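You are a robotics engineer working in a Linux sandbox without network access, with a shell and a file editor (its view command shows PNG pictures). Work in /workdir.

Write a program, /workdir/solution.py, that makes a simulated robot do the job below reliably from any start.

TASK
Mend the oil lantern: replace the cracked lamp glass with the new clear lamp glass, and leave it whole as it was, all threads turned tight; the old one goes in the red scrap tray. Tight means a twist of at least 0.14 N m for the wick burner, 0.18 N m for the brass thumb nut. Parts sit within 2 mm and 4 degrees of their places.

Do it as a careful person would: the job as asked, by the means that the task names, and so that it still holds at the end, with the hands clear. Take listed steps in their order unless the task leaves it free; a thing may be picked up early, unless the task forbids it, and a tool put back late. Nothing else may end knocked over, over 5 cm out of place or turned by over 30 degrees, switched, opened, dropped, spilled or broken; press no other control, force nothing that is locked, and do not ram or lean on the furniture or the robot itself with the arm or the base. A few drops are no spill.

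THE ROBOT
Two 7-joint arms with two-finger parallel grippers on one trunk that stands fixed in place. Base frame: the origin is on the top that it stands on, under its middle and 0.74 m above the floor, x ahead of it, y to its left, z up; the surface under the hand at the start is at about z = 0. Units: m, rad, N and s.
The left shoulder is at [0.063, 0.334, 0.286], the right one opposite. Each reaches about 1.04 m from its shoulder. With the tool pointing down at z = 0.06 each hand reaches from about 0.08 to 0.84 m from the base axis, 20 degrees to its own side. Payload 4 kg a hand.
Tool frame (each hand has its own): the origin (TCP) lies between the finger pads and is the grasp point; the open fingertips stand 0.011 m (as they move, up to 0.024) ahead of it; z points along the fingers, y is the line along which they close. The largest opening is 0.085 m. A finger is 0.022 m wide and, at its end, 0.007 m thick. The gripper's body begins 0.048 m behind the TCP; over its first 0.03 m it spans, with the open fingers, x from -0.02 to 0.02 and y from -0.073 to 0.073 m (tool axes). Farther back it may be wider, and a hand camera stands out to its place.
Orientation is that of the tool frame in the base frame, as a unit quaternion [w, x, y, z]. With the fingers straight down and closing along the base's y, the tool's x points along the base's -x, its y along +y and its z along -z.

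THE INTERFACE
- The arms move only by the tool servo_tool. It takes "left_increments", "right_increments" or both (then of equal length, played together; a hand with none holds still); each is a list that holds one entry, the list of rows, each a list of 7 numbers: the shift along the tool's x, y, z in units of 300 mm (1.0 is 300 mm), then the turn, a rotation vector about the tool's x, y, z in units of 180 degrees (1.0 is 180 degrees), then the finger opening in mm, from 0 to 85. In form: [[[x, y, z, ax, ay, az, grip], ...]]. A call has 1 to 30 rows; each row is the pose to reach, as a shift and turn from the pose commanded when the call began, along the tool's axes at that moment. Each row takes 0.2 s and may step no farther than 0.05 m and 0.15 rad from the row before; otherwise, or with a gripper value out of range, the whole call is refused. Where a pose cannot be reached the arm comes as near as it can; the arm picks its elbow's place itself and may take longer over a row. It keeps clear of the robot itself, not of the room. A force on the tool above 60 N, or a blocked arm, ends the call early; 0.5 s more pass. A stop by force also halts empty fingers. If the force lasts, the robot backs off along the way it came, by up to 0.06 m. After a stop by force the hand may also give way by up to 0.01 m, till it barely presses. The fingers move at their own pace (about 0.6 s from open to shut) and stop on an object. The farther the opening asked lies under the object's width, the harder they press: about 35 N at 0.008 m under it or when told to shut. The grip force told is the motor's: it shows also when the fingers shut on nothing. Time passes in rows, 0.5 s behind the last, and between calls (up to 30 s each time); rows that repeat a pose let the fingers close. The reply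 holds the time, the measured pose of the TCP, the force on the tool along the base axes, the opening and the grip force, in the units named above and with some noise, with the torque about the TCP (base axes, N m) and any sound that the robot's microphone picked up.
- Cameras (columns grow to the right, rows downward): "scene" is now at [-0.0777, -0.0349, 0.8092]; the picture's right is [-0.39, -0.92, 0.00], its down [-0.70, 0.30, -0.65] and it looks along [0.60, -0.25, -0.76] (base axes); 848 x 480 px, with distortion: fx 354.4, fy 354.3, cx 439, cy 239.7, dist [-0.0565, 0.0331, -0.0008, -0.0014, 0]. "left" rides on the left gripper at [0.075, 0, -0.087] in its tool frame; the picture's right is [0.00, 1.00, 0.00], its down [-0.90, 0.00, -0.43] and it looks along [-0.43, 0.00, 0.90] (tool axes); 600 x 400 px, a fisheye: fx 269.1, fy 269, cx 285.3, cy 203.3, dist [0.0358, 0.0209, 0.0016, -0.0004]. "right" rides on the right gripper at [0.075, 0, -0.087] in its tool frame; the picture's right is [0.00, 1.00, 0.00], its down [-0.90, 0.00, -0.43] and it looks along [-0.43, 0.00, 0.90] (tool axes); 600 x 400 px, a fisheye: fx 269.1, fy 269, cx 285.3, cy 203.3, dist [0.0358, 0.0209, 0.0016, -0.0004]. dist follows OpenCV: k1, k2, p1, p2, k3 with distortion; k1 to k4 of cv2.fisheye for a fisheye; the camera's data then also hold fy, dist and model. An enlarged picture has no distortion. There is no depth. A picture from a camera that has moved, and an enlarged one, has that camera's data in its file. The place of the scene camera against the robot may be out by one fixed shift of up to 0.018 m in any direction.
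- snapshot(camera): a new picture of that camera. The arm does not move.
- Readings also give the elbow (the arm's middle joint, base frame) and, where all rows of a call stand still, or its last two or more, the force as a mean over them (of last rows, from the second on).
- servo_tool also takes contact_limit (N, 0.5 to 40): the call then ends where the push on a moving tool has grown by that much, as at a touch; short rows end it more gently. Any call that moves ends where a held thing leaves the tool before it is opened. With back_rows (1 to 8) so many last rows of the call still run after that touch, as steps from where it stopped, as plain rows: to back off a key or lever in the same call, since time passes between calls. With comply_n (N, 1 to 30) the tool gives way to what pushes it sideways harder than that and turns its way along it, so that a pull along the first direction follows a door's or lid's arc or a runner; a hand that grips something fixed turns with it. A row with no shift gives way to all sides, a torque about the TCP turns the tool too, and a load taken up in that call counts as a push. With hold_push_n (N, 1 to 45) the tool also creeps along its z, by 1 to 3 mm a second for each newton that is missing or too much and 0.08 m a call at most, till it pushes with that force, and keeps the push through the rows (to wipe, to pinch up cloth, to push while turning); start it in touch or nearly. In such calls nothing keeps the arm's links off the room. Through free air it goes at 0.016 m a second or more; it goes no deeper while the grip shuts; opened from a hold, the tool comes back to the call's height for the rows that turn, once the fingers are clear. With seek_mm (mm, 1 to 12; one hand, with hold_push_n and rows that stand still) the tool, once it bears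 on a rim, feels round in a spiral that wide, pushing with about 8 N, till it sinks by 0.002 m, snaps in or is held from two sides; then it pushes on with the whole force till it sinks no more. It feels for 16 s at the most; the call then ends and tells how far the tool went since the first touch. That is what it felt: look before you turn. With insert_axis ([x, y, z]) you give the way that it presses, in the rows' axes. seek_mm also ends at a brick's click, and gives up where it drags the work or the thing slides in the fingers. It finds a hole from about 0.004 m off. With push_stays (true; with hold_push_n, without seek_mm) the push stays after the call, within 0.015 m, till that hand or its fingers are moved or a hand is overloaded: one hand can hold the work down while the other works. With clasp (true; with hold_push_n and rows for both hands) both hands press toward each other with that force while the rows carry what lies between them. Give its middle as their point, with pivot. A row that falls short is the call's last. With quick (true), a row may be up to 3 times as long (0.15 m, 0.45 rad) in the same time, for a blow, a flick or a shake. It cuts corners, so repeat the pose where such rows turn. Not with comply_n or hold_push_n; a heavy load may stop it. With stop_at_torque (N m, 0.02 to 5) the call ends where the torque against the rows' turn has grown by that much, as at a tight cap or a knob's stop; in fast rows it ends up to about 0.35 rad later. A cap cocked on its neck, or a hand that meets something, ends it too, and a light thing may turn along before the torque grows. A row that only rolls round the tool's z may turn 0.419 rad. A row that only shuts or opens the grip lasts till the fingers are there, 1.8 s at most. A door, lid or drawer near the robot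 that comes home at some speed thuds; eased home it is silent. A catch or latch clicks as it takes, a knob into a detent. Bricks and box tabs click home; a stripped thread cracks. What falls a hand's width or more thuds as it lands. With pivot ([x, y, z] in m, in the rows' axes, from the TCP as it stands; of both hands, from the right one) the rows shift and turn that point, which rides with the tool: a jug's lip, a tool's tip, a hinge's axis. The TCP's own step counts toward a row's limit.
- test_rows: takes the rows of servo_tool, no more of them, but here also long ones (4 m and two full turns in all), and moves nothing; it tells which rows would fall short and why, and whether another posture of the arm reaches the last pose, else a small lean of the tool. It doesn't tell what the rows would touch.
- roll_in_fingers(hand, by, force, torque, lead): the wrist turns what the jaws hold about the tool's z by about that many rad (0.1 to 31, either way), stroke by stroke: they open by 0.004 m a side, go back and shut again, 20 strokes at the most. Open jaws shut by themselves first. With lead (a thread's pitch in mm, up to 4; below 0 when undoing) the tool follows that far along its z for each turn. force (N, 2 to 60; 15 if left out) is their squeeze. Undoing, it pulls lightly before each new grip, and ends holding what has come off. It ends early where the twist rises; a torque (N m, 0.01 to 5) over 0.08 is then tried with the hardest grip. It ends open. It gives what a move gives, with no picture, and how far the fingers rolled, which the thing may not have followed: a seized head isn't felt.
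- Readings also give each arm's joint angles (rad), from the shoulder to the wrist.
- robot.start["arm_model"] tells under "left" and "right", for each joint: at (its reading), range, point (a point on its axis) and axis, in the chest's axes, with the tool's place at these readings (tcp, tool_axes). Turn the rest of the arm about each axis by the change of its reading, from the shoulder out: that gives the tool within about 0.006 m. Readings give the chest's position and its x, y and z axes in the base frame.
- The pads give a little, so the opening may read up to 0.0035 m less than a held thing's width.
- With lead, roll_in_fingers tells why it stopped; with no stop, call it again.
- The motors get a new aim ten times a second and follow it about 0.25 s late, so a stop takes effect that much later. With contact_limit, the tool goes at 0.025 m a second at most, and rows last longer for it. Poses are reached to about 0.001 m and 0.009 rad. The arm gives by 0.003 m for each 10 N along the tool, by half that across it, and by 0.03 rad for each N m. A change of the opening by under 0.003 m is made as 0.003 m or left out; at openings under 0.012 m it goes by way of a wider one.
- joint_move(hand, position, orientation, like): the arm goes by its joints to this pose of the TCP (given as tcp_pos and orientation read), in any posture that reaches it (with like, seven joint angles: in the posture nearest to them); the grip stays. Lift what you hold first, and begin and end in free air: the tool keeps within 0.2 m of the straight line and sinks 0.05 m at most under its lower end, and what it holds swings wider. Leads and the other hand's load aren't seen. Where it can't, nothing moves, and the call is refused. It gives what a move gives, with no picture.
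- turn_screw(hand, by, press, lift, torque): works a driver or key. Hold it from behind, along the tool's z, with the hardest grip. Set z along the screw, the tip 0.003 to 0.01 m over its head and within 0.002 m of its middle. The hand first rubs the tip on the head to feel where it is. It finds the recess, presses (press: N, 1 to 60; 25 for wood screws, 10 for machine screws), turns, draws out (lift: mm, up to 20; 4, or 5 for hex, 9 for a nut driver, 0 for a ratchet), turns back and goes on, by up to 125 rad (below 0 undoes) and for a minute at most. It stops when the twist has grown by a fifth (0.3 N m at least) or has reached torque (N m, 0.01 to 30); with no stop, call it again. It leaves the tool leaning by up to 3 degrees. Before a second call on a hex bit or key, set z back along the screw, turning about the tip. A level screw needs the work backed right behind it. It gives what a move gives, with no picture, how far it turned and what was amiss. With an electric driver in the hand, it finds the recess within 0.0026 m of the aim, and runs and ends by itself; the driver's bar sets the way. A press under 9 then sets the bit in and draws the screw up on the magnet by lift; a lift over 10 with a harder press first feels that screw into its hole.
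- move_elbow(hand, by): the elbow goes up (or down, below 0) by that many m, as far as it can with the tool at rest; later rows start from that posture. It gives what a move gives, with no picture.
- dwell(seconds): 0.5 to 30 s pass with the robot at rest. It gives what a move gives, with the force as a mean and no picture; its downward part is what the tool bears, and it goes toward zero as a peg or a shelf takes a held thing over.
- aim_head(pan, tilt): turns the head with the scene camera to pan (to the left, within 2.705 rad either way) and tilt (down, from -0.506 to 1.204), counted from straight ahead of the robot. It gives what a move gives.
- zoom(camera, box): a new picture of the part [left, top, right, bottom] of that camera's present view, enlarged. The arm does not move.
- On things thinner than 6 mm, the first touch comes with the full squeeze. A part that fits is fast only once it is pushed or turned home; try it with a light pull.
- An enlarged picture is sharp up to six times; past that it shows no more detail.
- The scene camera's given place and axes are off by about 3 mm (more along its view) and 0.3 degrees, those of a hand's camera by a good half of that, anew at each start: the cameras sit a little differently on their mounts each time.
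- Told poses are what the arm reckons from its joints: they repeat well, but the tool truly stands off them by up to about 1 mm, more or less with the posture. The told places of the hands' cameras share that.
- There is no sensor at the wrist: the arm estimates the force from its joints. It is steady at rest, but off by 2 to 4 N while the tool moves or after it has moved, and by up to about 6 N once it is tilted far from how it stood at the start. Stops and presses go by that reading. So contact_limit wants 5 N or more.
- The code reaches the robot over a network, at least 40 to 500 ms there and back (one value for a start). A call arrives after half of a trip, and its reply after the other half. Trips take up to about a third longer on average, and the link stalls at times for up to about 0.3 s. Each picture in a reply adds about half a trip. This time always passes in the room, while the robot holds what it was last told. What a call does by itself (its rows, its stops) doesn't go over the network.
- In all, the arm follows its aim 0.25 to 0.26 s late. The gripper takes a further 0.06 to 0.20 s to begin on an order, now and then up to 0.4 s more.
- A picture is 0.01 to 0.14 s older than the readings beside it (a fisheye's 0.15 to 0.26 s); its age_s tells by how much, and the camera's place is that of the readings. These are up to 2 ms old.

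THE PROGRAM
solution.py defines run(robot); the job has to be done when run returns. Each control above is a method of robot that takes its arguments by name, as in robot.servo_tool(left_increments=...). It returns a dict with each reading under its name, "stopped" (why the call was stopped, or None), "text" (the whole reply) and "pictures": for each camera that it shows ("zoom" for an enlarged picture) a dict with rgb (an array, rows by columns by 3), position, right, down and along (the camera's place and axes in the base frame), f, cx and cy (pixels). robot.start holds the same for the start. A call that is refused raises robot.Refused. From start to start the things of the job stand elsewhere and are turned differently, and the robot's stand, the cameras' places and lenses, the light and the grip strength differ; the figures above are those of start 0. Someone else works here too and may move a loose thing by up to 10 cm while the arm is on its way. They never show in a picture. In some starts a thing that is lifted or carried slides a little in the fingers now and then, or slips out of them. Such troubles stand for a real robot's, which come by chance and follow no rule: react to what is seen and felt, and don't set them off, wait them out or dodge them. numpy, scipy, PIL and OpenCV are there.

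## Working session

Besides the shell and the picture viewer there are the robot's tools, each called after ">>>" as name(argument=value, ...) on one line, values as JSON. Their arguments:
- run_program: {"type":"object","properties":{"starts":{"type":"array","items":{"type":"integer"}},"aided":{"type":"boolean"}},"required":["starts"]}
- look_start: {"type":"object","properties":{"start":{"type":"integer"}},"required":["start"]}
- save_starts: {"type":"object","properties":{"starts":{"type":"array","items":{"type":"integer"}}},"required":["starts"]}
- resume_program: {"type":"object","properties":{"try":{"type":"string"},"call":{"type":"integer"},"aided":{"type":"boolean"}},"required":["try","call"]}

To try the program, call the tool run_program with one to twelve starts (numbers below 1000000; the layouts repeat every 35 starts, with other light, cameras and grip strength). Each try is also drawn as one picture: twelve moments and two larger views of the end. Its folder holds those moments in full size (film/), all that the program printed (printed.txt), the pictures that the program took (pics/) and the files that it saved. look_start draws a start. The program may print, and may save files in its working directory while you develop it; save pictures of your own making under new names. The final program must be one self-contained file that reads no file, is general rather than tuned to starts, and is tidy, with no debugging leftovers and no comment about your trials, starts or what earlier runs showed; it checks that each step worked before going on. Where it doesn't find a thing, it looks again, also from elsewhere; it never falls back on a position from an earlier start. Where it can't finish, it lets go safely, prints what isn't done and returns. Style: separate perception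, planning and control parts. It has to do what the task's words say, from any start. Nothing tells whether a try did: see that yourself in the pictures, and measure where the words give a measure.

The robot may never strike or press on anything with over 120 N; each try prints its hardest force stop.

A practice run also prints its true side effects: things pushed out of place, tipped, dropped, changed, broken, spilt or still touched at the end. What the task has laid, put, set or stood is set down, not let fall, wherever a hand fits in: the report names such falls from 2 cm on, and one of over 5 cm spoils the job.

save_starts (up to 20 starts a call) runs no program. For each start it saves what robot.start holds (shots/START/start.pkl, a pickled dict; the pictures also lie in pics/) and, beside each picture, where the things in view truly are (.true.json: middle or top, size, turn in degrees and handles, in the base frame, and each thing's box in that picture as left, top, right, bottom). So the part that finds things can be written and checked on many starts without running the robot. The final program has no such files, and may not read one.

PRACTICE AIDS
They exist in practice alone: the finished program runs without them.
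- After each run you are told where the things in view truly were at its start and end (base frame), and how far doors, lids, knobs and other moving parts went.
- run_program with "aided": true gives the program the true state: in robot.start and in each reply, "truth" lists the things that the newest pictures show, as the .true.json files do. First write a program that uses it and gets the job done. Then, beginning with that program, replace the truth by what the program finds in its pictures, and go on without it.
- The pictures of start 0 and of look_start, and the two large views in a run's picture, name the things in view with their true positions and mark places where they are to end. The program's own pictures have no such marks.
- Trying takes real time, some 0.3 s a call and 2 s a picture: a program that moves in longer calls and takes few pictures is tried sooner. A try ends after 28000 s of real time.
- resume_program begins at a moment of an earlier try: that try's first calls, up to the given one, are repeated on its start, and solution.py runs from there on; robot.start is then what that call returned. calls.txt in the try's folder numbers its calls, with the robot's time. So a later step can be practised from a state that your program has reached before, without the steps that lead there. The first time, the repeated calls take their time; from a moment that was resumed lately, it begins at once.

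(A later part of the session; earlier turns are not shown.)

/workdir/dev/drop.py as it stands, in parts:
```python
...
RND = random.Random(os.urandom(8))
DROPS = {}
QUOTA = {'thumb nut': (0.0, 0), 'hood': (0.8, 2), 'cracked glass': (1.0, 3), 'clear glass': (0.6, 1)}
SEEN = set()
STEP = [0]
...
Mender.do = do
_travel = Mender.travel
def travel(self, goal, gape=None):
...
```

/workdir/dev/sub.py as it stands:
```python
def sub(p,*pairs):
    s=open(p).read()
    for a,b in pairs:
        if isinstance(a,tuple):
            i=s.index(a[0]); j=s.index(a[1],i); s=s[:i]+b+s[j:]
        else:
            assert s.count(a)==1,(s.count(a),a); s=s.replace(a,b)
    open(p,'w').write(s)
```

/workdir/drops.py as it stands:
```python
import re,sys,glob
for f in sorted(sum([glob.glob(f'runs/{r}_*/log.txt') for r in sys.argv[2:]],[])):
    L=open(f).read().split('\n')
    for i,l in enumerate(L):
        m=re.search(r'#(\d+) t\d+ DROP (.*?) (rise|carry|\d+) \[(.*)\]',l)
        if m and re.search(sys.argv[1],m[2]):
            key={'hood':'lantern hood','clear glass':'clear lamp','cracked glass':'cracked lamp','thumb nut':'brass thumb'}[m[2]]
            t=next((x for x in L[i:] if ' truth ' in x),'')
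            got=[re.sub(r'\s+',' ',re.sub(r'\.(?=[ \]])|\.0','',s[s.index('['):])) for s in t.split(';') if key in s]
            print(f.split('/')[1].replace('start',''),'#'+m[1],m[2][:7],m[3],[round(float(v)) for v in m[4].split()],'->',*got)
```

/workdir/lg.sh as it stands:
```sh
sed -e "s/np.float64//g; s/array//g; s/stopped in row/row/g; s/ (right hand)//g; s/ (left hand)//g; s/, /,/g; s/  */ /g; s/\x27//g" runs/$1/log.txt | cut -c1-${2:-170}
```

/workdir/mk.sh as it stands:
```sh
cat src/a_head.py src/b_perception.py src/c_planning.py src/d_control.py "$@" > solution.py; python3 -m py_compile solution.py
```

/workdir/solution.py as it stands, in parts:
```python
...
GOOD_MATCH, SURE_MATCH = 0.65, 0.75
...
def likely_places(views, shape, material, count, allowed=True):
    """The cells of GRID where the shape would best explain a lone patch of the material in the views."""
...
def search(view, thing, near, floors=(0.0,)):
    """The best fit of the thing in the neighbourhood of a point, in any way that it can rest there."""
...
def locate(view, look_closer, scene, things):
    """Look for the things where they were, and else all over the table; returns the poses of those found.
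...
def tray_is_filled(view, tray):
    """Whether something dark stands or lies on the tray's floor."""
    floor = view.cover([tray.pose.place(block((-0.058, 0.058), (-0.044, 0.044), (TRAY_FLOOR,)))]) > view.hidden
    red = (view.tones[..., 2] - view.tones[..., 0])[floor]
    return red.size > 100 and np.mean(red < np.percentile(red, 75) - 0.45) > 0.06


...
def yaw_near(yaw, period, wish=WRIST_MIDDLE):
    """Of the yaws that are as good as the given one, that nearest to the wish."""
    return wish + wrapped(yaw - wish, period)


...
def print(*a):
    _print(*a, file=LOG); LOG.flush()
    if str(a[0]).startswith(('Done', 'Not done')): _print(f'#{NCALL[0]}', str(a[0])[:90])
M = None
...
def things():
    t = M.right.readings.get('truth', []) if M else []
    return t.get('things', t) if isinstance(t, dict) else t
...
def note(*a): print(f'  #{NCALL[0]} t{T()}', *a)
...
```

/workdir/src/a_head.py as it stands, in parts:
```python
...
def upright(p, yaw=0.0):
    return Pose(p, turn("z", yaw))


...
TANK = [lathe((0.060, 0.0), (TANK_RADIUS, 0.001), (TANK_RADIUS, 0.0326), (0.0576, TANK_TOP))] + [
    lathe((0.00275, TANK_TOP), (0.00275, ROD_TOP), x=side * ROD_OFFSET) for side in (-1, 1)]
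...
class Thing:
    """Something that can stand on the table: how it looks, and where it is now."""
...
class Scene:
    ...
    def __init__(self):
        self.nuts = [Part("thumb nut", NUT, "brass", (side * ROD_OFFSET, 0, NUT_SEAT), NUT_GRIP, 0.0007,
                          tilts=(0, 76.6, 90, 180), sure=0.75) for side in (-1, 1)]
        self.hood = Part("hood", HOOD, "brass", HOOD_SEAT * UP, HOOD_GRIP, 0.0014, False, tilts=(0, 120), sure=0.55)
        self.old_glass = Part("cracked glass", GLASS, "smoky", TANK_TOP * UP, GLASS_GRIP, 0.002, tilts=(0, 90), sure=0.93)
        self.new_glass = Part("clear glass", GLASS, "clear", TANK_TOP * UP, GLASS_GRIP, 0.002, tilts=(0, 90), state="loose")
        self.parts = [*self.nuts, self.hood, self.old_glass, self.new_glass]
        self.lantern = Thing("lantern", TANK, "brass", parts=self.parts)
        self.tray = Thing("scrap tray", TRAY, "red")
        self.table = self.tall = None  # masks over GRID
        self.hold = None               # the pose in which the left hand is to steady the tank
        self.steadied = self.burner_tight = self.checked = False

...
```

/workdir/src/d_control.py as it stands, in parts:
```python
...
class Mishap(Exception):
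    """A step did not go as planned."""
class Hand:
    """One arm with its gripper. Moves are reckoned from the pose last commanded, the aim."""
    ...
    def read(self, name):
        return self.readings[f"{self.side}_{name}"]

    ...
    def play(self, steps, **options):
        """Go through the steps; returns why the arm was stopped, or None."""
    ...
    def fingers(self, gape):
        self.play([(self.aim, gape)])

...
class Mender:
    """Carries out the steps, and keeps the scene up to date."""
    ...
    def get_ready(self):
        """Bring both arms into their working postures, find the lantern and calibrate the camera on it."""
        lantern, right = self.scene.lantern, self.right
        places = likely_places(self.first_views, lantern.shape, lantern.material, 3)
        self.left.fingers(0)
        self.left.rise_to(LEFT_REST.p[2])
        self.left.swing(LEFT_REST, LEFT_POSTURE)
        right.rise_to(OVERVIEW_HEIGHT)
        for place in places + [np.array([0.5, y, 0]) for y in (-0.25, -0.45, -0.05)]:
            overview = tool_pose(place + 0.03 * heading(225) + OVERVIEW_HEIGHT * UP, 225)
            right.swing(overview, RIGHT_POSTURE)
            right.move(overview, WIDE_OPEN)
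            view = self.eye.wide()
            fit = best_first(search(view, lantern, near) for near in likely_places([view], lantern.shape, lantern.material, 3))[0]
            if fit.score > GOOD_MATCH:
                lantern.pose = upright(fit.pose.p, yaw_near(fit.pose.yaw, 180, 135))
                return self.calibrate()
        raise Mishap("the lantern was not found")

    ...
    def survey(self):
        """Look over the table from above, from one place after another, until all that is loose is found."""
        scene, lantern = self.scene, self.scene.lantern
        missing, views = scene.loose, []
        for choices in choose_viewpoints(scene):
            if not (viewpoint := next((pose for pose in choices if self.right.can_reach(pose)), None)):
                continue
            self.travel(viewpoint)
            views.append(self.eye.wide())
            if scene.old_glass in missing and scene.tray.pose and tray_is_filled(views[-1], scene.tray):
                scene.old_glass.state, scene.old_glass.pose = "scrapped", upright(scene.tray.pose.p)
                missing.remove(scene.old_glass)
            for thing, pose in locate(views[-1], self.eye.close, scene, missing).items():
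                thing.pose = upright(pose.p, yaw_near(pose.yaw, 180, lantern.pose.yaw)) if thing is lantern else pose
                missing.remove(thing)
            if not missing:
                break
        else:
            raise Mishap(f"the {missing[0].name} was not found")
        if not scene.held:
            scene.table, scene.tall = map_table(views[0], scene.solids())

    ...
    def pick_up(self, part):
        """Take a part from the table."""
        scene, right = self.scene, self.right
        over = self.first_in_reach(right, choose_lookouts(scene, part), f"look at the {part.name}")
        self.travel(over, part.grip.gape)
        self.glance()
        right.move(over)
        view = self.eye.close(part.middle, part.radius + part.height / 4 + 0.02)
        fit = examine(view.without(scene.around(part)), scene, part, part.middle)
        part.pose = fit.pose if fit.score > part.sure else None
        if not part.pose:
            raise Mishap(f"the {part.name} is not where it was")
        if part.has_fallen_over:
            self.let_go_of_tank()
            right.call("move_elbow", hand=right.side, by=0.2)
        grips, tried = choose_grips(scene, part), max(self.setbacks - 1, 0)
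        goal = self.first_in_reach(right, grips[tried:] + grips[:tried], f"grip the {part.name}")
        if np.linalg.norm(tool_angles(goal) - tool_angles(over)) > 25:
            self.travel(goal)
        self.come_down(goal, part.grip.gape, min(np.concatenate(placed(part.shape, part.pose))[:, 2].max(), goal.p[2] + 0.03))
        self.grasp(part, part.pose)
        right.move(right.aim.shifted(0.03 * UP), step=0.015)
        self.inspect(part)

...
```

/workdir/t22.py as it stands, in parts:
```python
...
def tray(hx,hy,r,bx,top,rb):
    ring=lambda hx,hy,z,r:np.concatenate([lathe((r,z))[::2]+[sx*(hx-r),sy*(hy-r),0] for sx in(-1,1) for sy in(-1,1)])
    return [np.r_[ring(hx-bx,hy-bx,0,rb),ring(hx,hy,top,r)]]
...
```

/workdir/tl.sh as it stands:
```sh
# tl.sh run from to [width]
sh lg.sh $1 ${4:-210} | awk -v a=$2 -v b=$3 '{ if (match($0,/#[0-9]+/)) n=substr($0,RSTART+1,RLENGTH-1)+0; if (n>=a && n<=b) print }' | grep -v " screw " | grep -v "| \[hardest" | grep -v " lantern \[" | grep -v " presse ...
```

View /workdir/v/m.png

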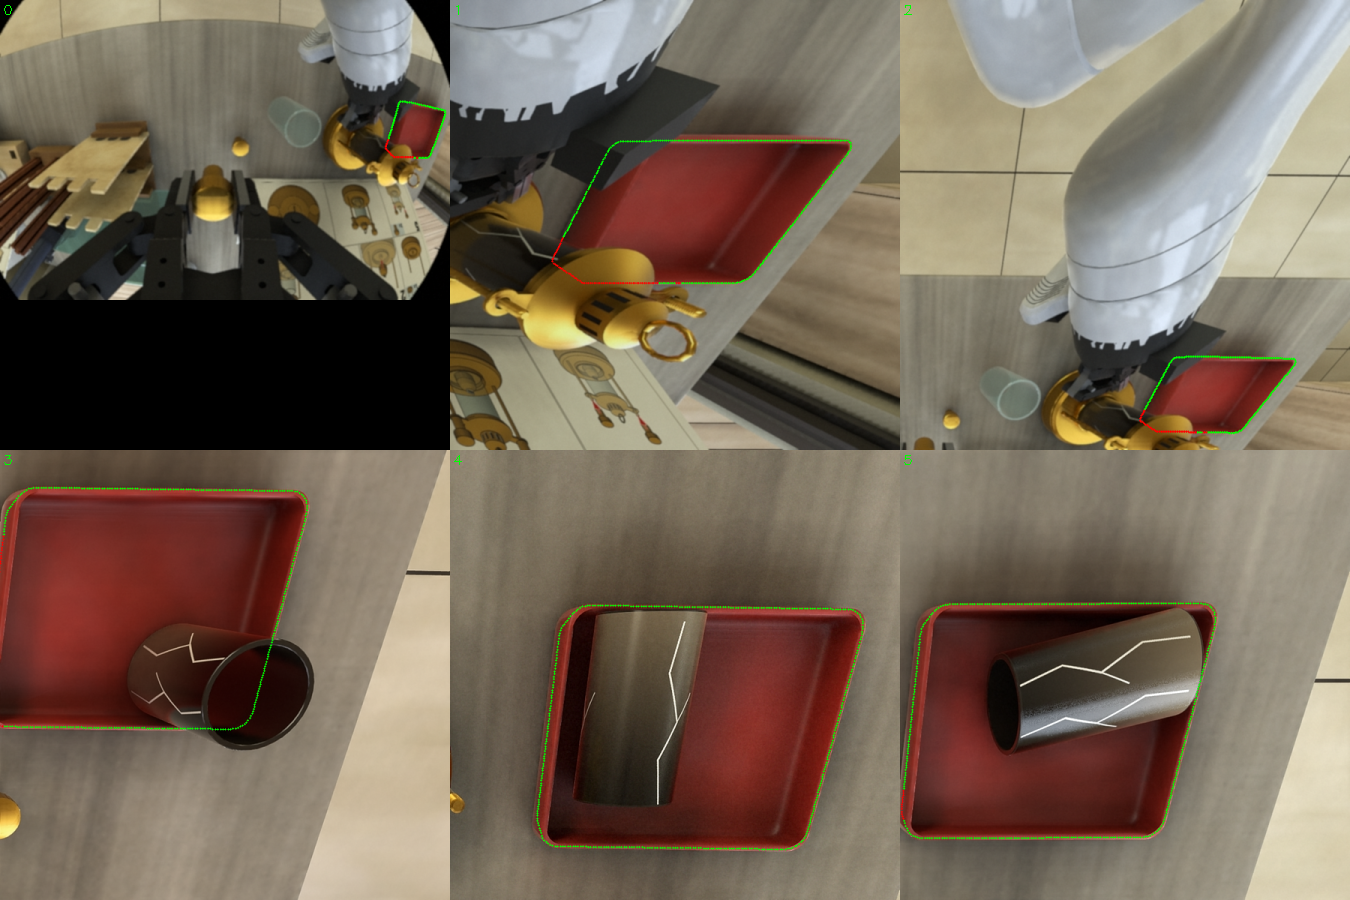

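```bash
cd /workdir && python3 - <<'EOF'
exec(open('dev/sub.py').read())
sub('src/d_control.py',
 (('            if scene.old_glass in missing and scene.tray.pose', '            if not missing:'), '''            found = locate(views[-1], self.eye.close, scene, missing)
            for thing, pose in found.items():
                thing.pose = upright(pose.p, yaw_near(pose.yaw, 180, lantern.pose.yaw)) if thing is lantern else pose
            if scene.old_glass.state == "loose" and scene.tray in found and tray_is_filled(views[-1], scene.tray):
                scene.old_glass.state, scene.old_glass.pose = "scrapped", upright(scene.tray.pose.p)
            missing = [thing for thing in missing if thing.state == "loose" and thing not in found]
'''),
 ('fit.pose if fit.score > part.sure else None', 'fit.pose if fit.score > min(GOOD_MATCH, part.sure) else None'),
)
sub('src/a_head.py', ('Thing("lantern", TANK, "brass", parts=self.parts)', 'Thing("lantern", TANK, "brass", sure=0.65, parts=self.parts)'))
sub('src/d_control.py', ('search(view, lantern, near) for near in likely_places([view], lantern.shape, lantern.material, 3))[0]', 'search(view, self.scene, lantern, near) for near in likely_places([view], lantern.shape, lantern.material, 3))[0]'))
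s=open('dev/drop.py').read()
s=s[:s.index('_travel = Mender.travel')]+'''_go = Hand.go
LEFT = {}
def go(self, steps):
    part = M.scene.held if self.side == 'right' else None
    if part and STEP[0] not in SEEN:
        SEEN.add(STEP[0]); chance, most = QUOTA[part.name]; LEFT.clear()
        if DROPS.get(part.name, 0) < most and RND.random() < chance: LEFT[STEP[0]] = [RND.uniform(0.0, 0.3)] * 2
    if part and STEP[0] in LEFT:
        at = self.aim.p
        for k, (pose, gape) in enumerate(steps):
            LEFT[STEP[0]][0] -= np.linalg.norm(pose.p - at); at = pose.p
            if LEFT[STEP[0]][0] < 0:
                whole = LEFT.pop(STEP[0])[1]; DROPS[part.name] = DROPS.get(part.name, 0) + 1
                steps = steps[:k] + [(pose, part.grip.width + 0.008) for pose, _ in (steps[k:] + steps[-1:])[:2]]
                self.play(steps + steps[-1:]); self.fingers(0)
                note('DROP', part.name, round(whole * 1000), self.pose.p * 1000)
                raise Mishap('test drop')
    _go(self, steps)
Hand.go = go
def tr(self):
    note('truth', '; '.join(f"{t['name'][:14]} {np.round(np.array(t['centre']) * 1000)} t{t['tilt']} y{t['yaw']}" for t in things() if 'centre' in t and any(n in t['name'] for n in ('nut', 'hood', 'glass', 'tank'))))
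_recover = Mender.recover
def recover(self):
    try: _recover(self)
    finally: tr(self)
Mender.recover = recover
_put = Mender.put_on
def put_on(self, part):
    if part in self.scene.nuts and STOP_EARLY: raise SystemExit
    _put(self, part)
Mender.put_on = put_on
STOP_EARLY = True
_run = run
def run(robot):
    try: _run(robot)
    except SystemExit: print('Done: up to the nuts')
'''
s=s.replace("QUOTA = {'thumb nut': (0.0, 0), 'hood': (0.8, 2), 'cracked glass': (1.0, 3), 'clear glass': (0.6, 1)}","QUOTA = {'thumb nut': (0.0, 0), 'hood': (0.6, 1), 'cracked glass': (0.8, 1), 'clear glass': (0.8, 1)}")
open('dev/drop.py','w').write(s)
EOF
sh mk.sh && awk 'length>130' solution.py | head; cat t20.py | head -20
```

```text
    fall = edge_strength([cv2.filter2D(profile, -1, kernel[None] / kernel[:width].sum())[:, width:-width] for profile in profiles])
            if fit.score > thing.sure and at_cells(on_table, middle) and (thing is scene.lantern or apart(middle, scene.lantern.pose.p) > 0.008):
        return sample(self.distances[level], cells.reshape(-1, GRID.shape[1] if cells.ndim == 3 else 1, 2)).reshape(cells.shape[:-1])
                gap = np.minimum(gap, np.max([room.for_arm(grip, part.grip.gape, spots) for grip in grips_for(part, rest, GRIP_PITCH)], axis=0))
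        stopped = self.call("joint_move", hand=self.side, position=goal.p.tolist(), orientation=[w, x, y, z], like=posture)["stopped"]
            fit = best_first(search(view, self.scene, lantern, near) for near in likely_places([view], lantern.shape, lantern.material, 3))[0]
exec(open('dev/pt.py').read())
import re
NAMES = {'thumb nut': 'nut', 'hood': 'hood', 'cracked glass': 'cracked', 'clear glass': 'clear lamp', 'lantern': 'tank', 'scrap tray': 'tray'}
rng=np.random.default_rng(0)
rows=[]
for f in sorted(glob.glob(sys.argv[1])):
    for l in open(f+'/log.txt'):
        m=re.search(r'#(\d+) t\d+ examine (.*?) \[(.*?)\] t(\d+) m([\d.]+) s([\d.]+) (true t(\d+) err ([\d.]+))?',l)
        if not m or not m[7] or rng.random()>float(sys.argv[2]): continue
        v=loadv(f'{f}/v{int(m[1]):03d}.pkl'); s=v.scene
        near=np.r_[[float(x)/1000 for x in m[3].split()],0]; name=m[2]
        th=min([t for t in (s.lantern,s.tray,*s.parts) if t.name==name],key=lambda t:0.05 if t.pose is None and t.state=='loose' else 9 if t.pose is None or t.state=='held' else apart(t.middle,near))
        t=tru(v,NAMES[name],near); c=np.array(t['centre'])
        if apart(c,near)<0.03: near=c*FLAT+heading(rng.uniform(0,360))*rng.uniform(0,0.025)
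        t0=time.time(); fit=search(v.without(s.around(th)),th,near,s.floors(th,near)); dt=time.time()-t0
        err=np.linalg.norm(fit.pose.place(th.height/2*UP*(name not in('scrap tray',)))[:2]-c[:2])*1000 if fit.pose else 999
        old=float(m[5])*min(1,float(m[6])/.5); there=apart(c,near)<0.03
        rows.append((name,there,old,fit.score,err,dt))
        if (there and (fit.score<0.8 or err>4 or abs(fit.pose.tilt-t['tilt'])>5)) or (not there and fit.score>0.6):
            print(f[5:],m[1],name,'there' if there else 'absent',f"old {old:.2f} e{m[9]} new {fit.match:.2f}/{fit.in_sight:.2f} e{err:.1f} t{fit.pose.tilt:.0f}/{t['tilt']}")
```

```bash
cd /workdir && sh mk.sh dev/log.py dev/drop.py && rm -rf runs/01[3-5]_* && df -h . | tail -1
```

```text
/dev/vda        252G  4.6G   77G   6% /
```

>>> run_program(starts=[51,52,53,54,55,56,57,58,59,60,61,62], aided=true)

```text
start 51: the program ran to its end; ended at 564 s after 475 calls; force stops 0; side effects: ln glass old broken; picture: runs/019_start51/film.png
truly, at the start (base frame, m): clear lamp glass middle [0.391, -0.115, 0.045], turned 11.0 degrees; lantern hood middle [0.559, -0.262, 0.149], turned 135.0 degrees; brass thumb nut middle [0.593, -0.296, 0.147], turned 135.0 degrees; brass thumb nut middle [0.524, -0.227, 0.147], turned 135.0 degrees; cracked lamp glass middle [0.559, -0.262, 0.081], turned 135.0 degrees; red scrap tray top [0.707, -0.382, 0.004], turned 135.0 degrees; lantern leaflet middle [0.414, -0.426, 0.133], turned 136.0 degrees; notched end panel middle [0.258, 0.039, 0.092], turned 135.0 degrees; notched end panel middle [0.216, -0.003, 0.092], turned 135.0 degrees; lantern tank middle [0.559, -0.262, 0.071], turned 135.0 degrees
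truly, at the end (base frame, m): clear lamp glass middle [0.391, -0.115, 0.045], turned 11.0 degrees; lantern hood middle [0.385, -0.009, 0.029], turned 136.0 degrees; wick burner middle [0.559, -0.263, 0.052], turned 136.0 degrees; brass thumb nut middle [0.425, -0.19, 0.018], turned -60.0 degrees; brass thumb nut middle [0.31, -0.126, 0.018], turned -122.0 degrees; cracked lamp glass middle [11.228, -1.313, -60.735], turned 146.0 degrees; red scrap tray top [0.707, -0.383, 0.004], turned 135.0 degrees; lantern tank middle [0.559, -0.263, 0.071], turned 136.0 degrees; lantern leaflet middle [0.414, -0.426, 0.133], turned 136.0 degrees; red scrap tray middle [0.707, -0.383, 0.015], turned 135.0 degrees; notched end panel middle [0.258, 0.039, 0.092], turned 135.0 degrees
#475 Not done: the cracked glass is not in the scrap tray; the clear glass is not fitted; the h
wall 1179

start 52: the program ran to its end; ended at 496 s after 292 calls; force stops 0; side effects: none; picture: runs/019_start52/film.png
truly, at the start (base frame, m): clear lamp glass middle [0.617, -0.159, 0.045], turned -179.0 degrees; lantern hood middle [0.559, -0.262, 0.149], turned 135.0 degrees; brass thumb nut middle [0.593, -0.296, 0.147], turned 135.0 degrees; brass thumb nut middle [0.524, -0.227, 0.147], turned 135.0 degrees; cracked lamp glass middle [0.559, -0.262, 0.081], turned 135.0 degrees; red scrap tray top [0.707, -0.382, 0.004], turned 135.0 degrees; lantern leaflet middle [0.47, -0.5, 0.133], turned 140.0 degrees; notched end panel middle [0.258, 0.039, 0.092], turned 135.0 degrees; lantern tank middle [0.559, -0.262, 0.071], turned 135.0 degrees; notched end panel middle [0.216, -0.003, 0.092], turned 135.0 degrees; clear wide panel middle [0.173, -0.046, 0.092],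 turned 135.0 degrees; red scrap tray middle [0.707, -0.382, 0.015], turned 135.0 degrees
truly, at the end (base frame, m): clear lamp glass middle [0.404, -0.21, 0.045], turned 157.0 degrees; lantern hood middle [0.472, -0.094, 0.019], turned 81.0 degrees; brass thumb nut middle [0.431, -0.136, 0.018], turned -81.0 degrees; brass thumb nut middle [0.319, -0.216, 0.018], turned -120.0 degrees; cracked lamp glass middle [0.558, -0.262, 0.081], turned 135.0 degrees; red scrap tray top [0.707, -0.382, 0.004], turned 135.0 degrees; notched end panel middle [0.258, 0.039, 0.092], turned 135.0 degrees; lantern tank middle [0.558, -0.262, 0.071], turned 135.0 degrees; notched end panel middle [0.216, -0.003, 0.092], turned 135.0 degrees; clear wide panel middle [0.173, -0.046, 0.092], turned 135.0 degrees; clear wide panel middle [0.131, -0.088, 0.092], turned 135.0 degrees; grooved post middle [0.127, 0.103, 0.104], turned 135.0 degrees
#292 Not done: the cracked glass is not in the scrap tray; the clear glass is not fitted; the h
wall 900

start 53: the program ran to its end; ended at 518 s after 294 calls; force stops 0; side effects: none; picture: runs/019_start53/film.png
truly, at the start (base frame, m): clear lamp glass middle [0.629, -0.157, 0.045], turned -114.0 degrees; lantern hood middle [0.559, -0.262, 0.149], turned 135.0 degrees; brass thumb nut middle [0.593, -0.296, 0.147], turned 135.0 degrees; brass thumb nut middle [0.524, -0.227, 0.147], turned 135.0 degrees; cracked lamp glass middle [0.559, -0.262, 0.081], turned 135.0 degrees; red scrap tray top [0.707, -0.382, 0.004], turned 135.0 degrees; lantern leaflet middle [0.36, -0.485, 0.133], turned 129.0 degrees; notched end panel middle [0.258, 0.039, 0.092], turned 135.0 degrees; notched end panel middle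 [0.216, -0.003, 0.092], turned 135.0 degrees; clear wide panel middle [0.173, -0.046, 0.092], turned 135.0 degrees; lantern tank middle [0.559, -0.262, 0.071], turned 135.0 degrees
truly, at the end (base frame, m): clear lamp glass middle [0.471, -0.133, 0.045], turned -54.0 degrees; lantern hood middle [0.564, -0.268, 0.149], turned 138.0 degrees; brass thumb nut middle [0.6, -0.302, 0.15], turned 46.0 degrees; brass thumb nut middle [0.528, -0.235, 0.147], turned 137.0 degrees; cracked lamp glass middle [0.564, -0.268, 0.081], turned 137.0 degrees; red scrap tray top [0.707, -0.382, 0.004], turned 135.0 degrees; lantern tank middle [0.564, -0.268, 0.071], turned 137.0 degrees; red scrap tray middle [0.707, -0.382, 0.015], turned 135.0 degrees; lantern leaflet middle [0.358, -0.481, 0.133], turned 128.0 degrees; notched end panel middle [0.258, 0.039, 0.092], turned 135.0 degrees
#294 Not done: the cracked glass is not in the scrap tray; the clear glass is not fitted; the w
wall 770

start 54: the program ran to its end; ended at 694 s after 478 calls; force stops 0; side effects: ln glass old broken; picture: runs/019_start54/film.png
truly, at the start (base frame, m): clear lamp glass middle [0.443, -0.202, 0.045], turned 130.0 degrees; lantern hood middle [0.559, -0.262, 0.149], turned 135.0 degrees; brass thumb nut middle [0.593, -0.296, 0.147], turned 135.0 degrees; brass thumb nut middle [0.524, -0.227, 0.147], turned 135.0 degrees; cracked lamp glass middle [0.559, -0.262, 0.081], turned 135.0 degrees; red scrap tray top [0.707, -0.382, 0.004], turned 135.0 degrees; lantern leaflet middle [0.349, -0.376, 0.133], turned 130.0 degrees; notched end panel middle [0.258, 0.039, 0.092], turned 135.0 degrees; notched end panel middle [0.216, -0.003, 0.092], turned 135.0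 degrees; lantern tank middle [0.559, -0.262, 0.071], turned 135.0 degrees; clear wide panel middle [0.173, -0.046, 0.092], turned 135.0 degrees; red scrap tray middle [0.707, -0.382, 0.015], turned 135.0 degrees; clear wide panel middle [0.131, -0.088, 0.092], turned 135.0 degrees
truly, at the end (base frame, m): clear lamp glass middle [0.443, -0.202, 0.045], turned 130.0 degrees; lantern hood middle [0.386, -0.024, 0.029], turned 113.0 degrees; wick burner middle [0.559, -0.263, 0.052], turned 136.0 degrees; brass thumb nut middle [0.63, -0.465, 0.018], turned -127.0 degrees; brass thumb nut middle [0.43, -0.12, 0.018], turned -77.0 degrees; cracked lamp glass middle [11.242, -1.31, -60.717], turned 3.0 degrees; red scrap tray top [0.707, -0.383, 0.004], turned 135.0 degrees; lantern tank middle [0.559, -0.263, 0.071], turned 136.0 degrees; lantern leaflet middle [0.349, -0.376, 0.133], turned 130.0 degrees; red scrap tray middle [0.707, -0.383, 0.015], turned 135.0 degrees; notched end panel middle [0.258, 0.039, 0.092], turned 135.0 degrees
#478 Not done: the cracked glass is not in the scrap tray; the clear glass is not fitted; the h
wall 1257

start 55: the program ran to its end; ended at 688 s after 413 calls; force stops 0; side effects: none; picture: runs/019_start55/film.png
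truly, at the start (base frame, m): clear lamp glass middle [0.449, -0.098, 0.045], turned -107.0 degrees; lantern hood middle [0.559, -0.262, 0.149], turned 135.0 degrees; brass thumb nut middle [0.593, -0.296, 0.147], turned 135.0 degrees; brass thumb nut middle [0.524, -0.227, 0.147], turned 135.0 degrees; cracked lamp glass middle [0.559, -0.262, 0.081], turned 135.0 degrees; red scrap tray top [0.707, -0.382, 0.004], turned 135.0 degrees; lantern leaflet middle [0.43, -0.469, 0.133], turned 119.0 degrees; notched end panel middle [0.258, 0.039, 0.092], turned 135.0 degrees; notched end panel middle [0.216, -0.004, 0.092], turned 135.0 degrees; lantern tank middle [0.559, -0.262, 0.071], turned 135.0 degrees; clear wide panel middle [0.173, -0.046, 0.092], turned 135.0 degrees
truly, at the end (base frame, m): clear lamp glass middle [0.557, -0.262, 0.081], turned -173.0 degrees; lantern hood middle [0.558, -0.262, 0.149], turned 136.0 degrees; wick burner middle [0.558, -0.263, 0.052], turned 136.0 degrees; brass thumb nut middle [0.614, -0.45, 0.018], turned -128.0 degrees; brass thumb nut middle [0.39, -0.157, 0.018], turned -124.0 degrees; cracked lamp glass middle [0.707, -0.381, 0.049], turned -160.0 degrees; red scrap tray top [0.71, -0.383, 0.004], turned 134.0 degrees; lantern tank middle [0.558, -0.263, 0.071], turned 136.0 degrees; lantern leaflet middle [0.429, -0.469, 0.133], turned 119.0 degrees; red scrap tray middle [0.71, -0.383, 0.015], turned 134.0 degrees; notched end panel middle [0.258, 0.039, 0.092], turned 135.0 degrees; notched end panel middle [0.216, -0.004, 0.092], turned 135.0 degrees
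#413 Done: up to the nuts

start 56: the program ran to its end; ended at 746 s after 364 calls; force stops 0; side effects: none; picture: runs/019_start56/film.png
truly, at the start (base frame, m): clear lamp glass middle [0.474, -0.099, 0.045], turned 125.0 degrees; lantern hood middle [0.559, -0.262, 0.149], turned 135.0 degrees; brass thumb nut middle [0.593, -0.296, 0.147], turned 135.0 degrees; brass thumb nut middle [0.524, -0.227, 0.147], turned 135.0 degrees; cracked lamp glass middle [0.559, -0.262, 0.081], turned 135.0 degrees; red scrap tray top [0.707, -0.382, 0.004], turned 135.0 degrees; lantern leaflet middle [0.453, -0.523, 0.133], turned 142.0 degrees; notched end panel middle [0.258, 0.039, 0.092], turned 135.0 degrees; lantern tank middle [0.559, -0.262, 0.071], turned 135.0 degrees; notched end panel middle [0.216, -0.003, 0.092], turned 135.0 degrees; clear wide panel middle [0.173, -0.046, 0.092], turned 135.0 degrees; red scrap tray middle [0.707, -0.382, 0.015], turned 135.0 degrees
truly, at the end (base frame, m): clear lamp glass middle [0.559, -0.262, 0.081], turned 59.0 degrees; lantern hood middle [0.559, -0.262, 0.149], turned 135.0 degrees; wick burner middle [0.559, -0.262, 0.052], turned 135.0 degrees; brass thumb nut middle [0.401, -0.24, 0.018], turned -169.0 degrees; brass thumb nut middle [0.42, -0.17, 0.018], turned -100.0 degrees; cracked lamp glass middle [0.707, -0.381, 0.029], turned -45.0 degrees; red scrap tray top [0.707, -0.382, 0.004], turned 135.0 degrees; lantern tank middle [0.559, -0.262, 0.071], turned 135.0 degrees; red scrap tray middle [0.707, -0.382, 0.015], turned 135.0 degrees; lantern leaflet middle [0.453, -0.523, 0.133], turned 142.0 degrees; notched end panel middle [0.258, 0.039, 0.092], turned 135.0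 degrees; notched end panel middle [0.216, -0.003, 0.092], turned 135.0 degrees
#364 Done: up to the nuts

start 57: the program ran to its end; ended at 596 s after 476 calls; force stops 0; side effects: ln glass old on the floor; ln glass old was dropped, not set down; picture: runs/019_start57/film.png
truly, at the start (base frame, m): clear lamp glass middle [0.499, -0.1, 0.045], turned -144.0 degrees; lantern hood middle [0.559, -0.262, 0.149], turned 135.0 degrees; brass thumb nut middle [0.593, -0.296, 0.147], turned 135.0 degrees; brass thumb nut middle [0.524, -0.227, 0.147], turned 135.0 degrees; cracked lamp glass middle [0.559, -0.262, 0.081], turned 135.0 degrees; red scrap tray top [0.707, -0.382, 0.004], turned 135.0 degrees; lantern leaflet middle [0.354, -0.365, 0.133], turned 133.0 degrees; notched end panel middle [0.258, 0.039, 0.092], turned 135.0 degrees; lantern tank middle [0.559, -0.262, 0.071], turned 135.0 degrees; notched end panel middle [0.216, -0.003, 0.092], turned 135.0 degrees; clear wide panel middle [0.173, -0.046, 0.092], turned 135.0 degrees; red scrap tray middle [0.707, -0.382, 0.015], turned 135.0 degrees
truly, at the end (base frame, m): clear lamp glass middle [0.499, -0.1, 0.045], turned -144.0 degrees; lantern hood middle [0.424, -0.065, 0.029], turned 128.0 degrees; wick burner middle [0.558, -0.263, 0.052], turned 135.0 degrees; brass thumb nut middle [0.437, -0.159, 0.018], turned -103.0 degrees; brass thumb nut middle [0.375, -0.138, 0.018], turned -124.0 degrees; cracked lamp glass middle [-1.047, 1.497, -0.714], turned -46.0 degrees; red scrap tray top [0.707, -0.382, 0.004], turned 135.0 degrees; lantern tank middle [0.558, -0.263, 0.071], turned 135.0 degrees; lantern leaflet middle [0.354, -0.365, 0.133], turned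 133.0 degrees; red scrap tray middle [0.707, -0.382, 0.015], turned 135.0 degrees; notched end panel middle [0.258, 0.039, 0.092], turned 135.0 degrees
#476 Not done: the cracked glass is not in the scrap tray; the clear glass is not fitted; the h
wall 1178

start 58: the program ran to its end; ended at 640 s after 298 calls; force stops 0; side effects: none; picture: runs/019_start58/film.png
truly, at the start (base frame, m): clear lamp glass middle [0.541, -0.138, 0.045], turned -74.0 degrees; lantern hood middle [0.594, -0.297, 0.149], turned 135.0 degrees; brass thumb nut middle [0.629, -0.332, 0.147], turned 135.0 degrees; brass thumb nut middle [0.559, -0.262, 0.147], turned 135.0 degrees; cracked lamp glass middle [0.594, -0.297, 0.081], turned 135.0 degrees; red scrap tray top [0.743, -0.417, 0.004], turned 135.0 degrees; lantern leaflet middle [0.39, -0.466, 0.133], turned 146.0 degrees; notched end panel middle [0.293, 0.004, 0.092], turned 135.0 degrees; lantern tank middle [0.594, -0.297, 0.071], turned 135.0 degrees; notched end panel middle [0.251, -0.039, 0.092], turned 135.0 degrees; clear wide panel middle [0.209, -0.081, 0.092], turned 135.0 degrees; red scrap tray middle [0.743, -0.417, 0.015], turned 135.0 degrees; grooved post middle [0.162, 0.067, 0.104], turned 135.0 degrees
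truly, at the end (base frame, m): clear lamp glass middle [0.541, -0.138, 0.045], turned -74.0 degrees; lantern hood middle [0.472, -0.052, 0.019], turned -21.0 degrees; brass thumb nut middle [0.444, -0.239, 0.018], turned -129.0 degrees; brass thumb nut middle [0.455, -0.165, 0.018], turned -123.0 degrees; cracked lamp glass middle [0.595, -0.298, 0.081], turned 136.0 degrees; red scrap tray top [0.743, -0.417, 0.004], turned 135.0 degrees; notched end panel middle [0.293, 0.004, 0.092], turned 135.0 degrees; notched end panel middle [0.251, -0.039, 0.092], turned 135.0 degrees; clear wide panel middle [0.209, -0.081, 0.092], turned 135.0 degrees; clear wide panel middle [0.166, -0.124, 0.092], turned 135.0 degrees; grooved post middle [0.162, 0.067, 0.104], turned 135.0 degrees; lantern tank middle [0.594, -0.298, 0.071], turned 136.0 degrees; grooved post middle [0.117, 0.022, 0.104], turned 135.0 degrees; grooved post middle [0.117, 0.112, 0.104], turned 135.0 degrees
#298 Not done: the cracked glass is not in the scrap tray; the clear glass is not fitted; the h
wall 1043

start 59: the program ran to its end; ended at 478 s after 229 calls; force stops 7, the hardest at 75 N; side effects: none; picture: runs/019_start59/film.png
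truly, at the start (base frame, m): clear lamp glass middle [0.421, -0.21, 0.045], turned -124.0 degrees; lantern hood middle [0.559, -0.262, 0.149], turned 135.0 degrees; brass thumb nut middle [0.593, -0.296, 0.147], turned 135.0 degrees; brass thumb nut middle [0.524, -0.227, 0.147], turned 135.0 degrees; cracked lamp glass middle [0.559, -0.262, 0.081], turned 135.0 degrees; red scrap tray top [0.707, -0.382, 0.004], turned 135.0 degrees; lantern leaflet middle [0.321, -0.34, 0.133], turned 131.0 degrees; notched end panel middle [0.258, 0.039, 0.092], turned 135.0 degrees; lantern tank middle [0.559, -0.262, 0.071], turned 135.0 degrees; notched end panel middle [0.216, -0.003, 0.092], turned 135.0 degrees; clear wide panel middle [0.173, -0.046, 0.092], turned 135.0 degrees
truly, at the end (base frame, m): clear lamp glass middle [0.417, -0.215, 0.045], turned -124.0 degrees; lantern hood middle [0.56, -0.138, 0.019], turned 35.0 degrees; wick burner middle [0.569, -0.242, 0.052], turned 110.0 degrees; brass thumb nut middle [0.602, -0.435, 0.018], turned -127.0 degrees; brass thumb nut middle [0.476, -0.214, 0.013], turned 162.0 degrees; cracked lamp glass middle [0.569, -0.241, 0.081], turned 109.0 degrees; red scrap tray top [0.707, -0.382, 0.004], turned 135.0 degrees; lantern tank middle [0.569, -0.242, 0.071], turned 110.0 degrees; lantern leaflet middle [0.321, -0.34, 0.133], turned 131.0 degrees; notched end panel middle [0.258, 0.039, 0.092], turned 135.0 degrees; notched end panel middle [0.216, -0.003, 0.092], turned 135.0 degrees; clear wide panel middle [0.173, -0.046, 0.092], turned 135.0 degrees; red scrap tray middle [0.707, -0.382, 0.015], turned 135.0 degrees; clear wide panel middle [0.131, -0.088, 0.092], turned 135.0 degrees
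#229 Not done: the cracked glass is not in the scrap tray; the clear glass is not fitted; the h
wall 913

start 60: the program ran to its end; ended at 654 s after 324 calls; force stops 0; side effects: none; picture: runs/019_start60/film.png
truly, at the start (base frame, m): clear lamp glass middle [0.432, -0.088, 0.045], turned -120.0 degrees; lantern hood middle [0.594, -0.297, 0.149], turned 135.0 degrees; brass thumb nut middle [0.629, -0.332, 0.147], turned 135.0 degrees; brass thumb nut middle [0.559, -0.262, 0.147], turned 135.0 degrees; cracked lamp glass middle [0.594, -0.297, 0.081], turned 135.0 degrees; red scrap tray top [0.743, -0.417, 0.004], turned 135.0 degrees; lantern leaflet middle [0.381, -0.478, 0.133], turned 120.0 degrees; notched end panel middle [0.293, 0.004, 0.092], turned 135.0 degrees; notched end panel middle [0.251, -0.039, 0.092], turned 135.0 degrees; clear wide panel middle [0.209, -0.081, 0.092], turned 135.0 degrees; grooved post middle [0.162, 0.067, 0.104], turned 135.0 degrees; clear wide panel middle [0.166, -0.124, 0.092], turned 135.0 degrees; grooved post middle [0.117, 0.022, 0.104], turned 135.0 degrees
truly, at the end (base frame, m): clear lamp glass middle [0.594, -0.298, 0.081], turned 107.0 degrees; lantern hood middle [0.594, -0.298, 0.149], turned 135.0 degrees; wick burner middle [0.593, -0.298, 0.052], turned 135.0 degrees; brass thumb nut middle [0.62, -0.454, 0.018], turned -124.0 degrees; brass thumb nut middle [0.448, -0.23, 0.018], turned -100.0 degrees; cracked lamp glass middle [0.746, -0.431, 0.03], turned -140.0 degrees; red scrap tray top [0.743, -0.417, 0.004], turned 135.0 degrees; lantern tank middle [0.594, -0.298, 0.071], turned 135.0 degrees; red scrap tray middle [0.743, -0.417, 0.015], turned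 135.0 degrees; lantern leaflet middle [0.381, -0.478, 0.133], turned 120.0 degrees; notched end panel middle [0.293, 0.004, 0.092], turned 135.0 degrees; notched end panel middle [0.251, -0.039, 0.092], turned 135.0 degrees
#324 Done: up to the nuts

start 61: the program ran to its end; ended at 455 s after 240 calls; force stops 0; side effects: none; picture: runs/019_start61/film.png
truly, at the start (base frame, m): clear lamp glass middle [0.459, -0.143, 0.045], turned -11.0 degrees; lantern hood middle [0.559, -0.262, 0.149], turned 135.0 degrees; brass thumb nut middle [0.593, -0.296, 0.147], turned 135.0 degrees; brass thumb nut middle [0.524, -0.227, 0.147], turned 135.0 degrees; cracked lamp glass middle [0.559, -0.262, 0.081], turned 135.0 degrees; red scrap tray top [0.707, -0.382, 0.004], turned 135.0 degrees; lantern leaflet middle [0.478, -0.485, 0.133], turned 136.0 degrees; notched end panel middle [0.258, 0.039, 0.092], turned 135.0 degrees; notched end panel middle [0.216, -0.004, 0.092], turned 135.0 degrees; clear wide panel middle [0.173, -0.046, 0.092], turned 135.0 degrees; lantern tank middle [0.559, -0.262, 0.071], turned 135.0 degrees; clear wide panel middle [0.131, -0.088, 0.092], turned 135.0 degrees
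truly, at the end (base frame, m): clear lamp glass middle [0.559, -0.262, 0.081], turned -77.0 degrees; lantern hood middle [0.559, -0.263, 0.149], turned 135.0 degrees; wick burner middle [0.559, -0.263, 0.052], turned 136.0 degrees; brass thumb nut middle [0.389, -0.19, 0.018], turned -125.0 degrees; brass thumb nut middle [0.385, -0.117, 0.018], turned -143.0 degrees; cracked lamp glass middle [0.712, -0.388, 0.03], turned -138.0 degrees; red scrap tray top [0.707, -0.382, 0.004], turned 135.0 degrees; lantern tank middle [0.559, -0.263, 0.071], turned 136.0 degrees; lantern leaflet middle [0.478, -0.485, 0.133], turned 136.0 degrees; red scrap tray middle [0.707, -0.382, 0.015], turned 135.0 degrees; notched end panel middle [0.258, 0.039, 0.092], turned 135.0 degrees; notched end panel middle [0.216, -0.004, 0.092], turned 135.0 degrees
#240 Done: up to the nuts

start 62: the program ran to its end; ended at 595 s after 329 calls; force stops 0; side effects: none; picture: runs/019_start62/film.png
truly, at the start (base frame, m): clear lamp glass middle [0.435, -0.131, 0.045], turned 98.0 degrees; lantern hood middle [0.559, -0.262, 0.149], turned 135.0 degrees; brass thumb nut middle [0.593, -0.296, 0.147], turned 135.0 degrees; brass thumb nut middle [0.524, -0.227, 0.147], turned 135.0 degrees; cracked lamp glass middle [0.559, -0.262, 0.081], turned 135.0 degrees; red scrap tray top [0.707, -0.382, 0.004], turned 135.0 degrees; lantern leaflet middle [0.379, -0.38, 0.133], turned 141.0 degrees; notched end panel middle [0.258, 0.039, 0.092], turned 135.0 degrees; notched end panel middle [0.216, -0.004, 0.092], turned 135.0 degrees; clear wide panel middle [0.173, -0.046, 0.092], turned 135.0 degrees; lantern tank middle [0.559, -0.262, 0.071], turned 135.0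 degrees; grooved post middle [0.127, 0.103, 0.104], turned 135.0 degrees; clear wide panel middle [0.131, -0.088, 0.092], turned 135.0 degrees
truly, at the end (base frame, m): clear lamp glass middle [0.435, -0.131, 0.045], turned 98.0 degrees; lantern hood middle [0.579, -0.387, 0.02], turned -176.0 degrees; wick burner middle [0.559, -0.262, 0.052], turned 135.0 degrees; brass thumb nut middle [0.36, -0.149, 0.018], turned -130.0 degrees; brass thumb nut middle [0.368, -0.074, 0.018], turned -149.0 degrees; cracked lamp glass middle [0.559, -0.262, 0.081], turned 135.0 degrees; red scrap tray top [0.708, -0.381, 0.004], turned 134.0 degrees; lantern tank middle [0.559, -0.262, 0.071], turned 135.0 degrees; lantern leaflet middle [0.376, -0.382, 0.133], turned 140.0 degrees; red scrap tray middle [0.708, -0.381, 0.015], turned 134.0 degrees; notched end panel middle [0.258, 0.039, 0.092], turned 135.0 degrees
#329 Not done: the cracked glass is not in the scrap tray; the clear glass is not fitted; the h
wall 1126
```

```bash
cd /workdir && python3 drops.py 'glass|hood' 019 | cut -c1-200; grep -H "heard" runs/019_*/log.txt | grep -i crash | cut -c1-120; echo; sh tl.sh 019_start53 0 200 230 | cut -c1-200 | head -70
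```

```text
019_51 #151 cracked 137 [636, -262, 136] -> [ 11228 -1313 -60735] t84 y146
019_52 #33 clear g 57 [582, -151, 122] -> [ 598 -155 45] t0 y179
019_52 #179 hood 150 [433, -179, 229] -> [ 453 -113 19] t121 y71
019_53 #33 clear g 118 [530, -131, 123] -> [ 479 -123 26] t90 y-100
019_54 #154 cracked 178 [651, -289, 136] -> [ 11242 -1310 -60717] t60 y3
019_55 #123 hood 9 [558, -262, 228] -> [ 558 -262 149] t0 y136
019_55 #168 cracked 180 [654, -301, 136] -> [ 652 -289 45] t0 y179
019_55 #252 clear g 284 [561, -257, 168] -> [ 593 -385 26] t90 y-152
019_56 #188 hood 12 [558, -263, 229] -> [ 559 -263 149] t0 y135
019_56 #232 cracked 157 [643, -274, 137] -> [ 728 -254 26] t90 y-87
019_57 #132 hood 298 [389, -35, 228] -> [424 -65 29] t0 y128
019_57 #152 cracked 203 [666, -314, 130] -> [-1047 1497 -714] t90 y-46
019_58 #130 hood 287 [346, -184, 229] -> [ 365 -196 19] t121 y18
019_59 #134 hood 209 [442, -111, 228] -> [ 560 -141 19] t121 y34
019_60 #151 cracked 284 [742, -419, 128] -> [ 746 -431 30] t90 y-140
019_60 #216 clear g 201 [569, -197, 143] -> [ 549 -182 45] t0 y-142
019_60 #265 hood 202 [645, -504, 228] -> [ 640 -533 29] t0 y162
019_61 #152 cracked 252 [685, -347, 132] -> [ 712 -388 30] t90 y-138
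019_62 #126 hood 151 [610, -401, 228] -> [ 579 -387 20] t127 y-176
runs/019_start51/log.txt:  #151 t334 right z136.2  | ['heard: crash']
runs/019_start54/log.txt:  #154 t374 right z136.4  | ['heard: crash']

#12 t43 == unscrew nut
 #16 t48 examine scrap tray [ 706 -381] t0 m0.92 s1.00 true t0 err 1.5
 #17 t48 examine clear glass [ 628 -158] t0 m1.00 s1.00 true t0 err 1.1
 #17 t48 survey clear glass [ 628 -158] t0/0 err 1.1
 #23 t57 examine clear glass [ 629 -157] t0 m1.00 s0.84 true t0 err 0.4
 #29 t65 inhand clear glass [-0.1 -0.2 37.7] sw -0.2 y2 F 23.0 true [ 0 0.3 37.5] 0 66.0
 #33 t72 DROP clear glass 118 [ 529.9 -131 122.7]
Trouble: test drop
 #39 t81 examine clear glass [ 477 -124] t90 m1.00 s1.00 true t90 err 1.9
 #39 t81 survey clear glass [ 477 -124] t90/90 err 1.9
 #39 t81 truth new [ 479 -123 26] t90 y-100; hood [ 559 -262 149] t0 y135; nut [ 593 -296 147] t0 y135; nut [ 524 -227 147] t0 y135; old [ 559 -262 81] t0 
#39 t81 == pick up clear glass
 #44 t89 examine clear glass [ 478 -123] t90 m1.00 s1.00 true t90 err 0.7
 #45 t91 right z131.3 | [right hand out of reach,approached as far as the arm can: row 1]
 #51 t101 grasp [169.9 40 ] el 0.4231 [ 0.3 1.2 0.1 0.8 -0.4 1.7 -0.3]
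 #53 t103 inhand clear glass [-24.4 0.1 31 ] sw -50.0 y160 F 18.6 true [-25.2 -0.4 31 ] 90 79.0
#53 t103 == set aside clear glass
 #59 t113 inhand clear glass [-24.4 0.1 31 ] sw -50.0 y22 F 18.6 true [-24.7 -0.7 31.4] 175 125.0
 #61 t119 right z90.1 row 8: the arm was blocked (upper arm on something outside); the commanded pose is now | [the right upper arm leant on something,up to 70 N]
 #61 t119 release [ 468.6 -132.2 90.1] [202.6 -45.8] el 0.3599 [-0.3 1.4 -1.5 2.5 -0.8 -1.6 1.3]
 #62 t120 right z91.2 | [the right upper arm leant on something,up to 16 N]
 #63 t122 right z130.6 | [the right upper arm leant on something,up to 14 N]
#63 t122 == unscrew nut
 #67 t127 survey clear glass [ 469 -133] t0/180 err 1.7
 #80 t150 right z189.1 contact
 #80 t150 top nut lift 0.10 counted 0.00
 #87 t166 right z164.0 row 8: the arm was blocked (upper arm on something outside); the commanded pose is now | [right hand out of reach,approached as far as the arm can: row 8 (row 8: joint 6,7 at it
Trouble: the right arm was stopped: row 8: the arm was blocked (upper arm on something outside)
 #88 t168 right z163.9 | [the right upper arm leant on something,up to 5 N]
 #89 t171 right z201.5 | [right hand out of reach,approached as far as the arm can: row 9 (row 9: joint 6,7 at its end (1 is at the shoulder); short by 0.006 m and 0.0 rad),the right upper arm leant o
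 #97 t183 survey clear glass [ 470 -133] t0/180 err 1.5
 #97 t183 truth new [ 471 -133 45] t180 y-54; hood [ 558 -261 149] t0 y135; nut [ 594 -297 147] t0 y-82; nut [ 525 -228 147] t0 y135; old [ 559 -262 81] t0
#97 t183 == unscrew nut
 #100 t186 survey clear glass [ 470 -133] t0/180 err 1.3
 #117 t221 right z164.2 row 8: the arm was blocked (upper arm on something outside); the commanded pose is now | [right hand out of reach,approached as far as the arm can: row 8 (row 8: joint 6,7 at i
Trouble: the right arm was stopped: row 8: the arm was blocked (upper arm on something outside)
 #124 t234 right z219.0 | [right hand would fall short: row 1 (row 1: joint 6,7 at its end (1 is at the shoulder); short by 0.011 m and 0.0 rad; another posture of the arm reaches the last pose)]
 #127 t236 survey clear glass [ 470 -132] t0/180 err 1.4
 #127 t236 truth new [ 471 -133 45] t180 y-54; hood [ 559 -262 149] t0 y135; nut [ 594 -298 148] t0 y59; nut [ 525 -228 147] t0 y135; old [ 559 -263 81] t0
#127 t236 == unscrew nut
 #130 t240 survey clear glass [ 470 -132] t0/180 err 1.5
 #147 t274 right z164.2 row 8: the arm was blocked (upper arm on something outside); the commanded pose is now | [right hand out of reach,approached as far as the arm can: row 8 (row 8: joint 6,7 at i
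Trouble: the right arm was stopped: row 8: the arm was blocked (upper arm on something outside)
 #148 t275 right z164.3 | [the right upper arm leant on something,up to 5 N]
 #154 t287 right z219.5 | [right hand would fall short: row 1 (row 1: joint 6,7 at its end (1 is at the shoulder); short by 0.011 m and 0.0 rad; another posture of the arm reaches the last pose)]
 #157 t290 survey clear glass [ 470 -133] t0/180 err 1.0
 #157 t290 truth new [ 471 -133 45] t180 y-54; hood [ 560 -263 149] t0 y136; nut [ 596 -298 148] t0 y-160; nut [ 525 -230 147] t0 y136; old [ 561 -264 81] 
#157 t290 == unscrew nut
 #158 t290 right z309.9 | [right hand would fall short: row 1 (row 1: joint 6,7 at its end (1 is at the shoulder); short by 0.013 m and 0.017 rad; another posture of the arm reaches the last pose)]
 #161 t293 survey clear glass [ 470 -132] t0/180 err 1.2
 #176 t325 right z165.3 row 8: the arm was blocked (upper arm on something outside); the commanded pose is now | [right hand out of reach,approached as far as the arm can: row 8 (row 8: joint 6,7 at i
Trouble: the right arm was stopped: row 8: the arm was blocked (upper arm on something outside)
 #177 t326 right z166.1 | [the right upper arm leant on something,up to 6 N]
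 #178 t330 right z214.1 | [right hand out of reach,approached as far as the arm can: row 11 (row 11: joint 6,7 at its end (1 is at the shoulder); short by 0.006 m and 0.0 rad),the right upper arm lean
 #183 t338 right z214.0 | [right hand would fall short: row 1 (row 1: joint 6,7 at its end (1 is at the shoulder); short by 0.033 m and 0.0 rad; another posture of the arm reaches the last pose)]
 #187 t342 survey clear glass [ 470 -132] t0/180 err 1.5
 #187 t342 truth new [ 471 -133 45] t180 y-54; hood [ 561 -265 149] t0 y136; nut [ 597 -300 149] t0 y-18; nut [ 526 -232 147] t0 y136; old [ 561 -266 81] t
#187 t342 == unscrew nut
 #188 t342 right z310.5 | [right hand would fall short: row 1 (row 1: joint 6,7 at its end (1 is at the shoulder); short by 0.018 m and 0.0 rad; another posture of the arm reaches the last pose)]
 #191 t345 survey clear glass [ 470 -132] t0/180 err 1.5
```

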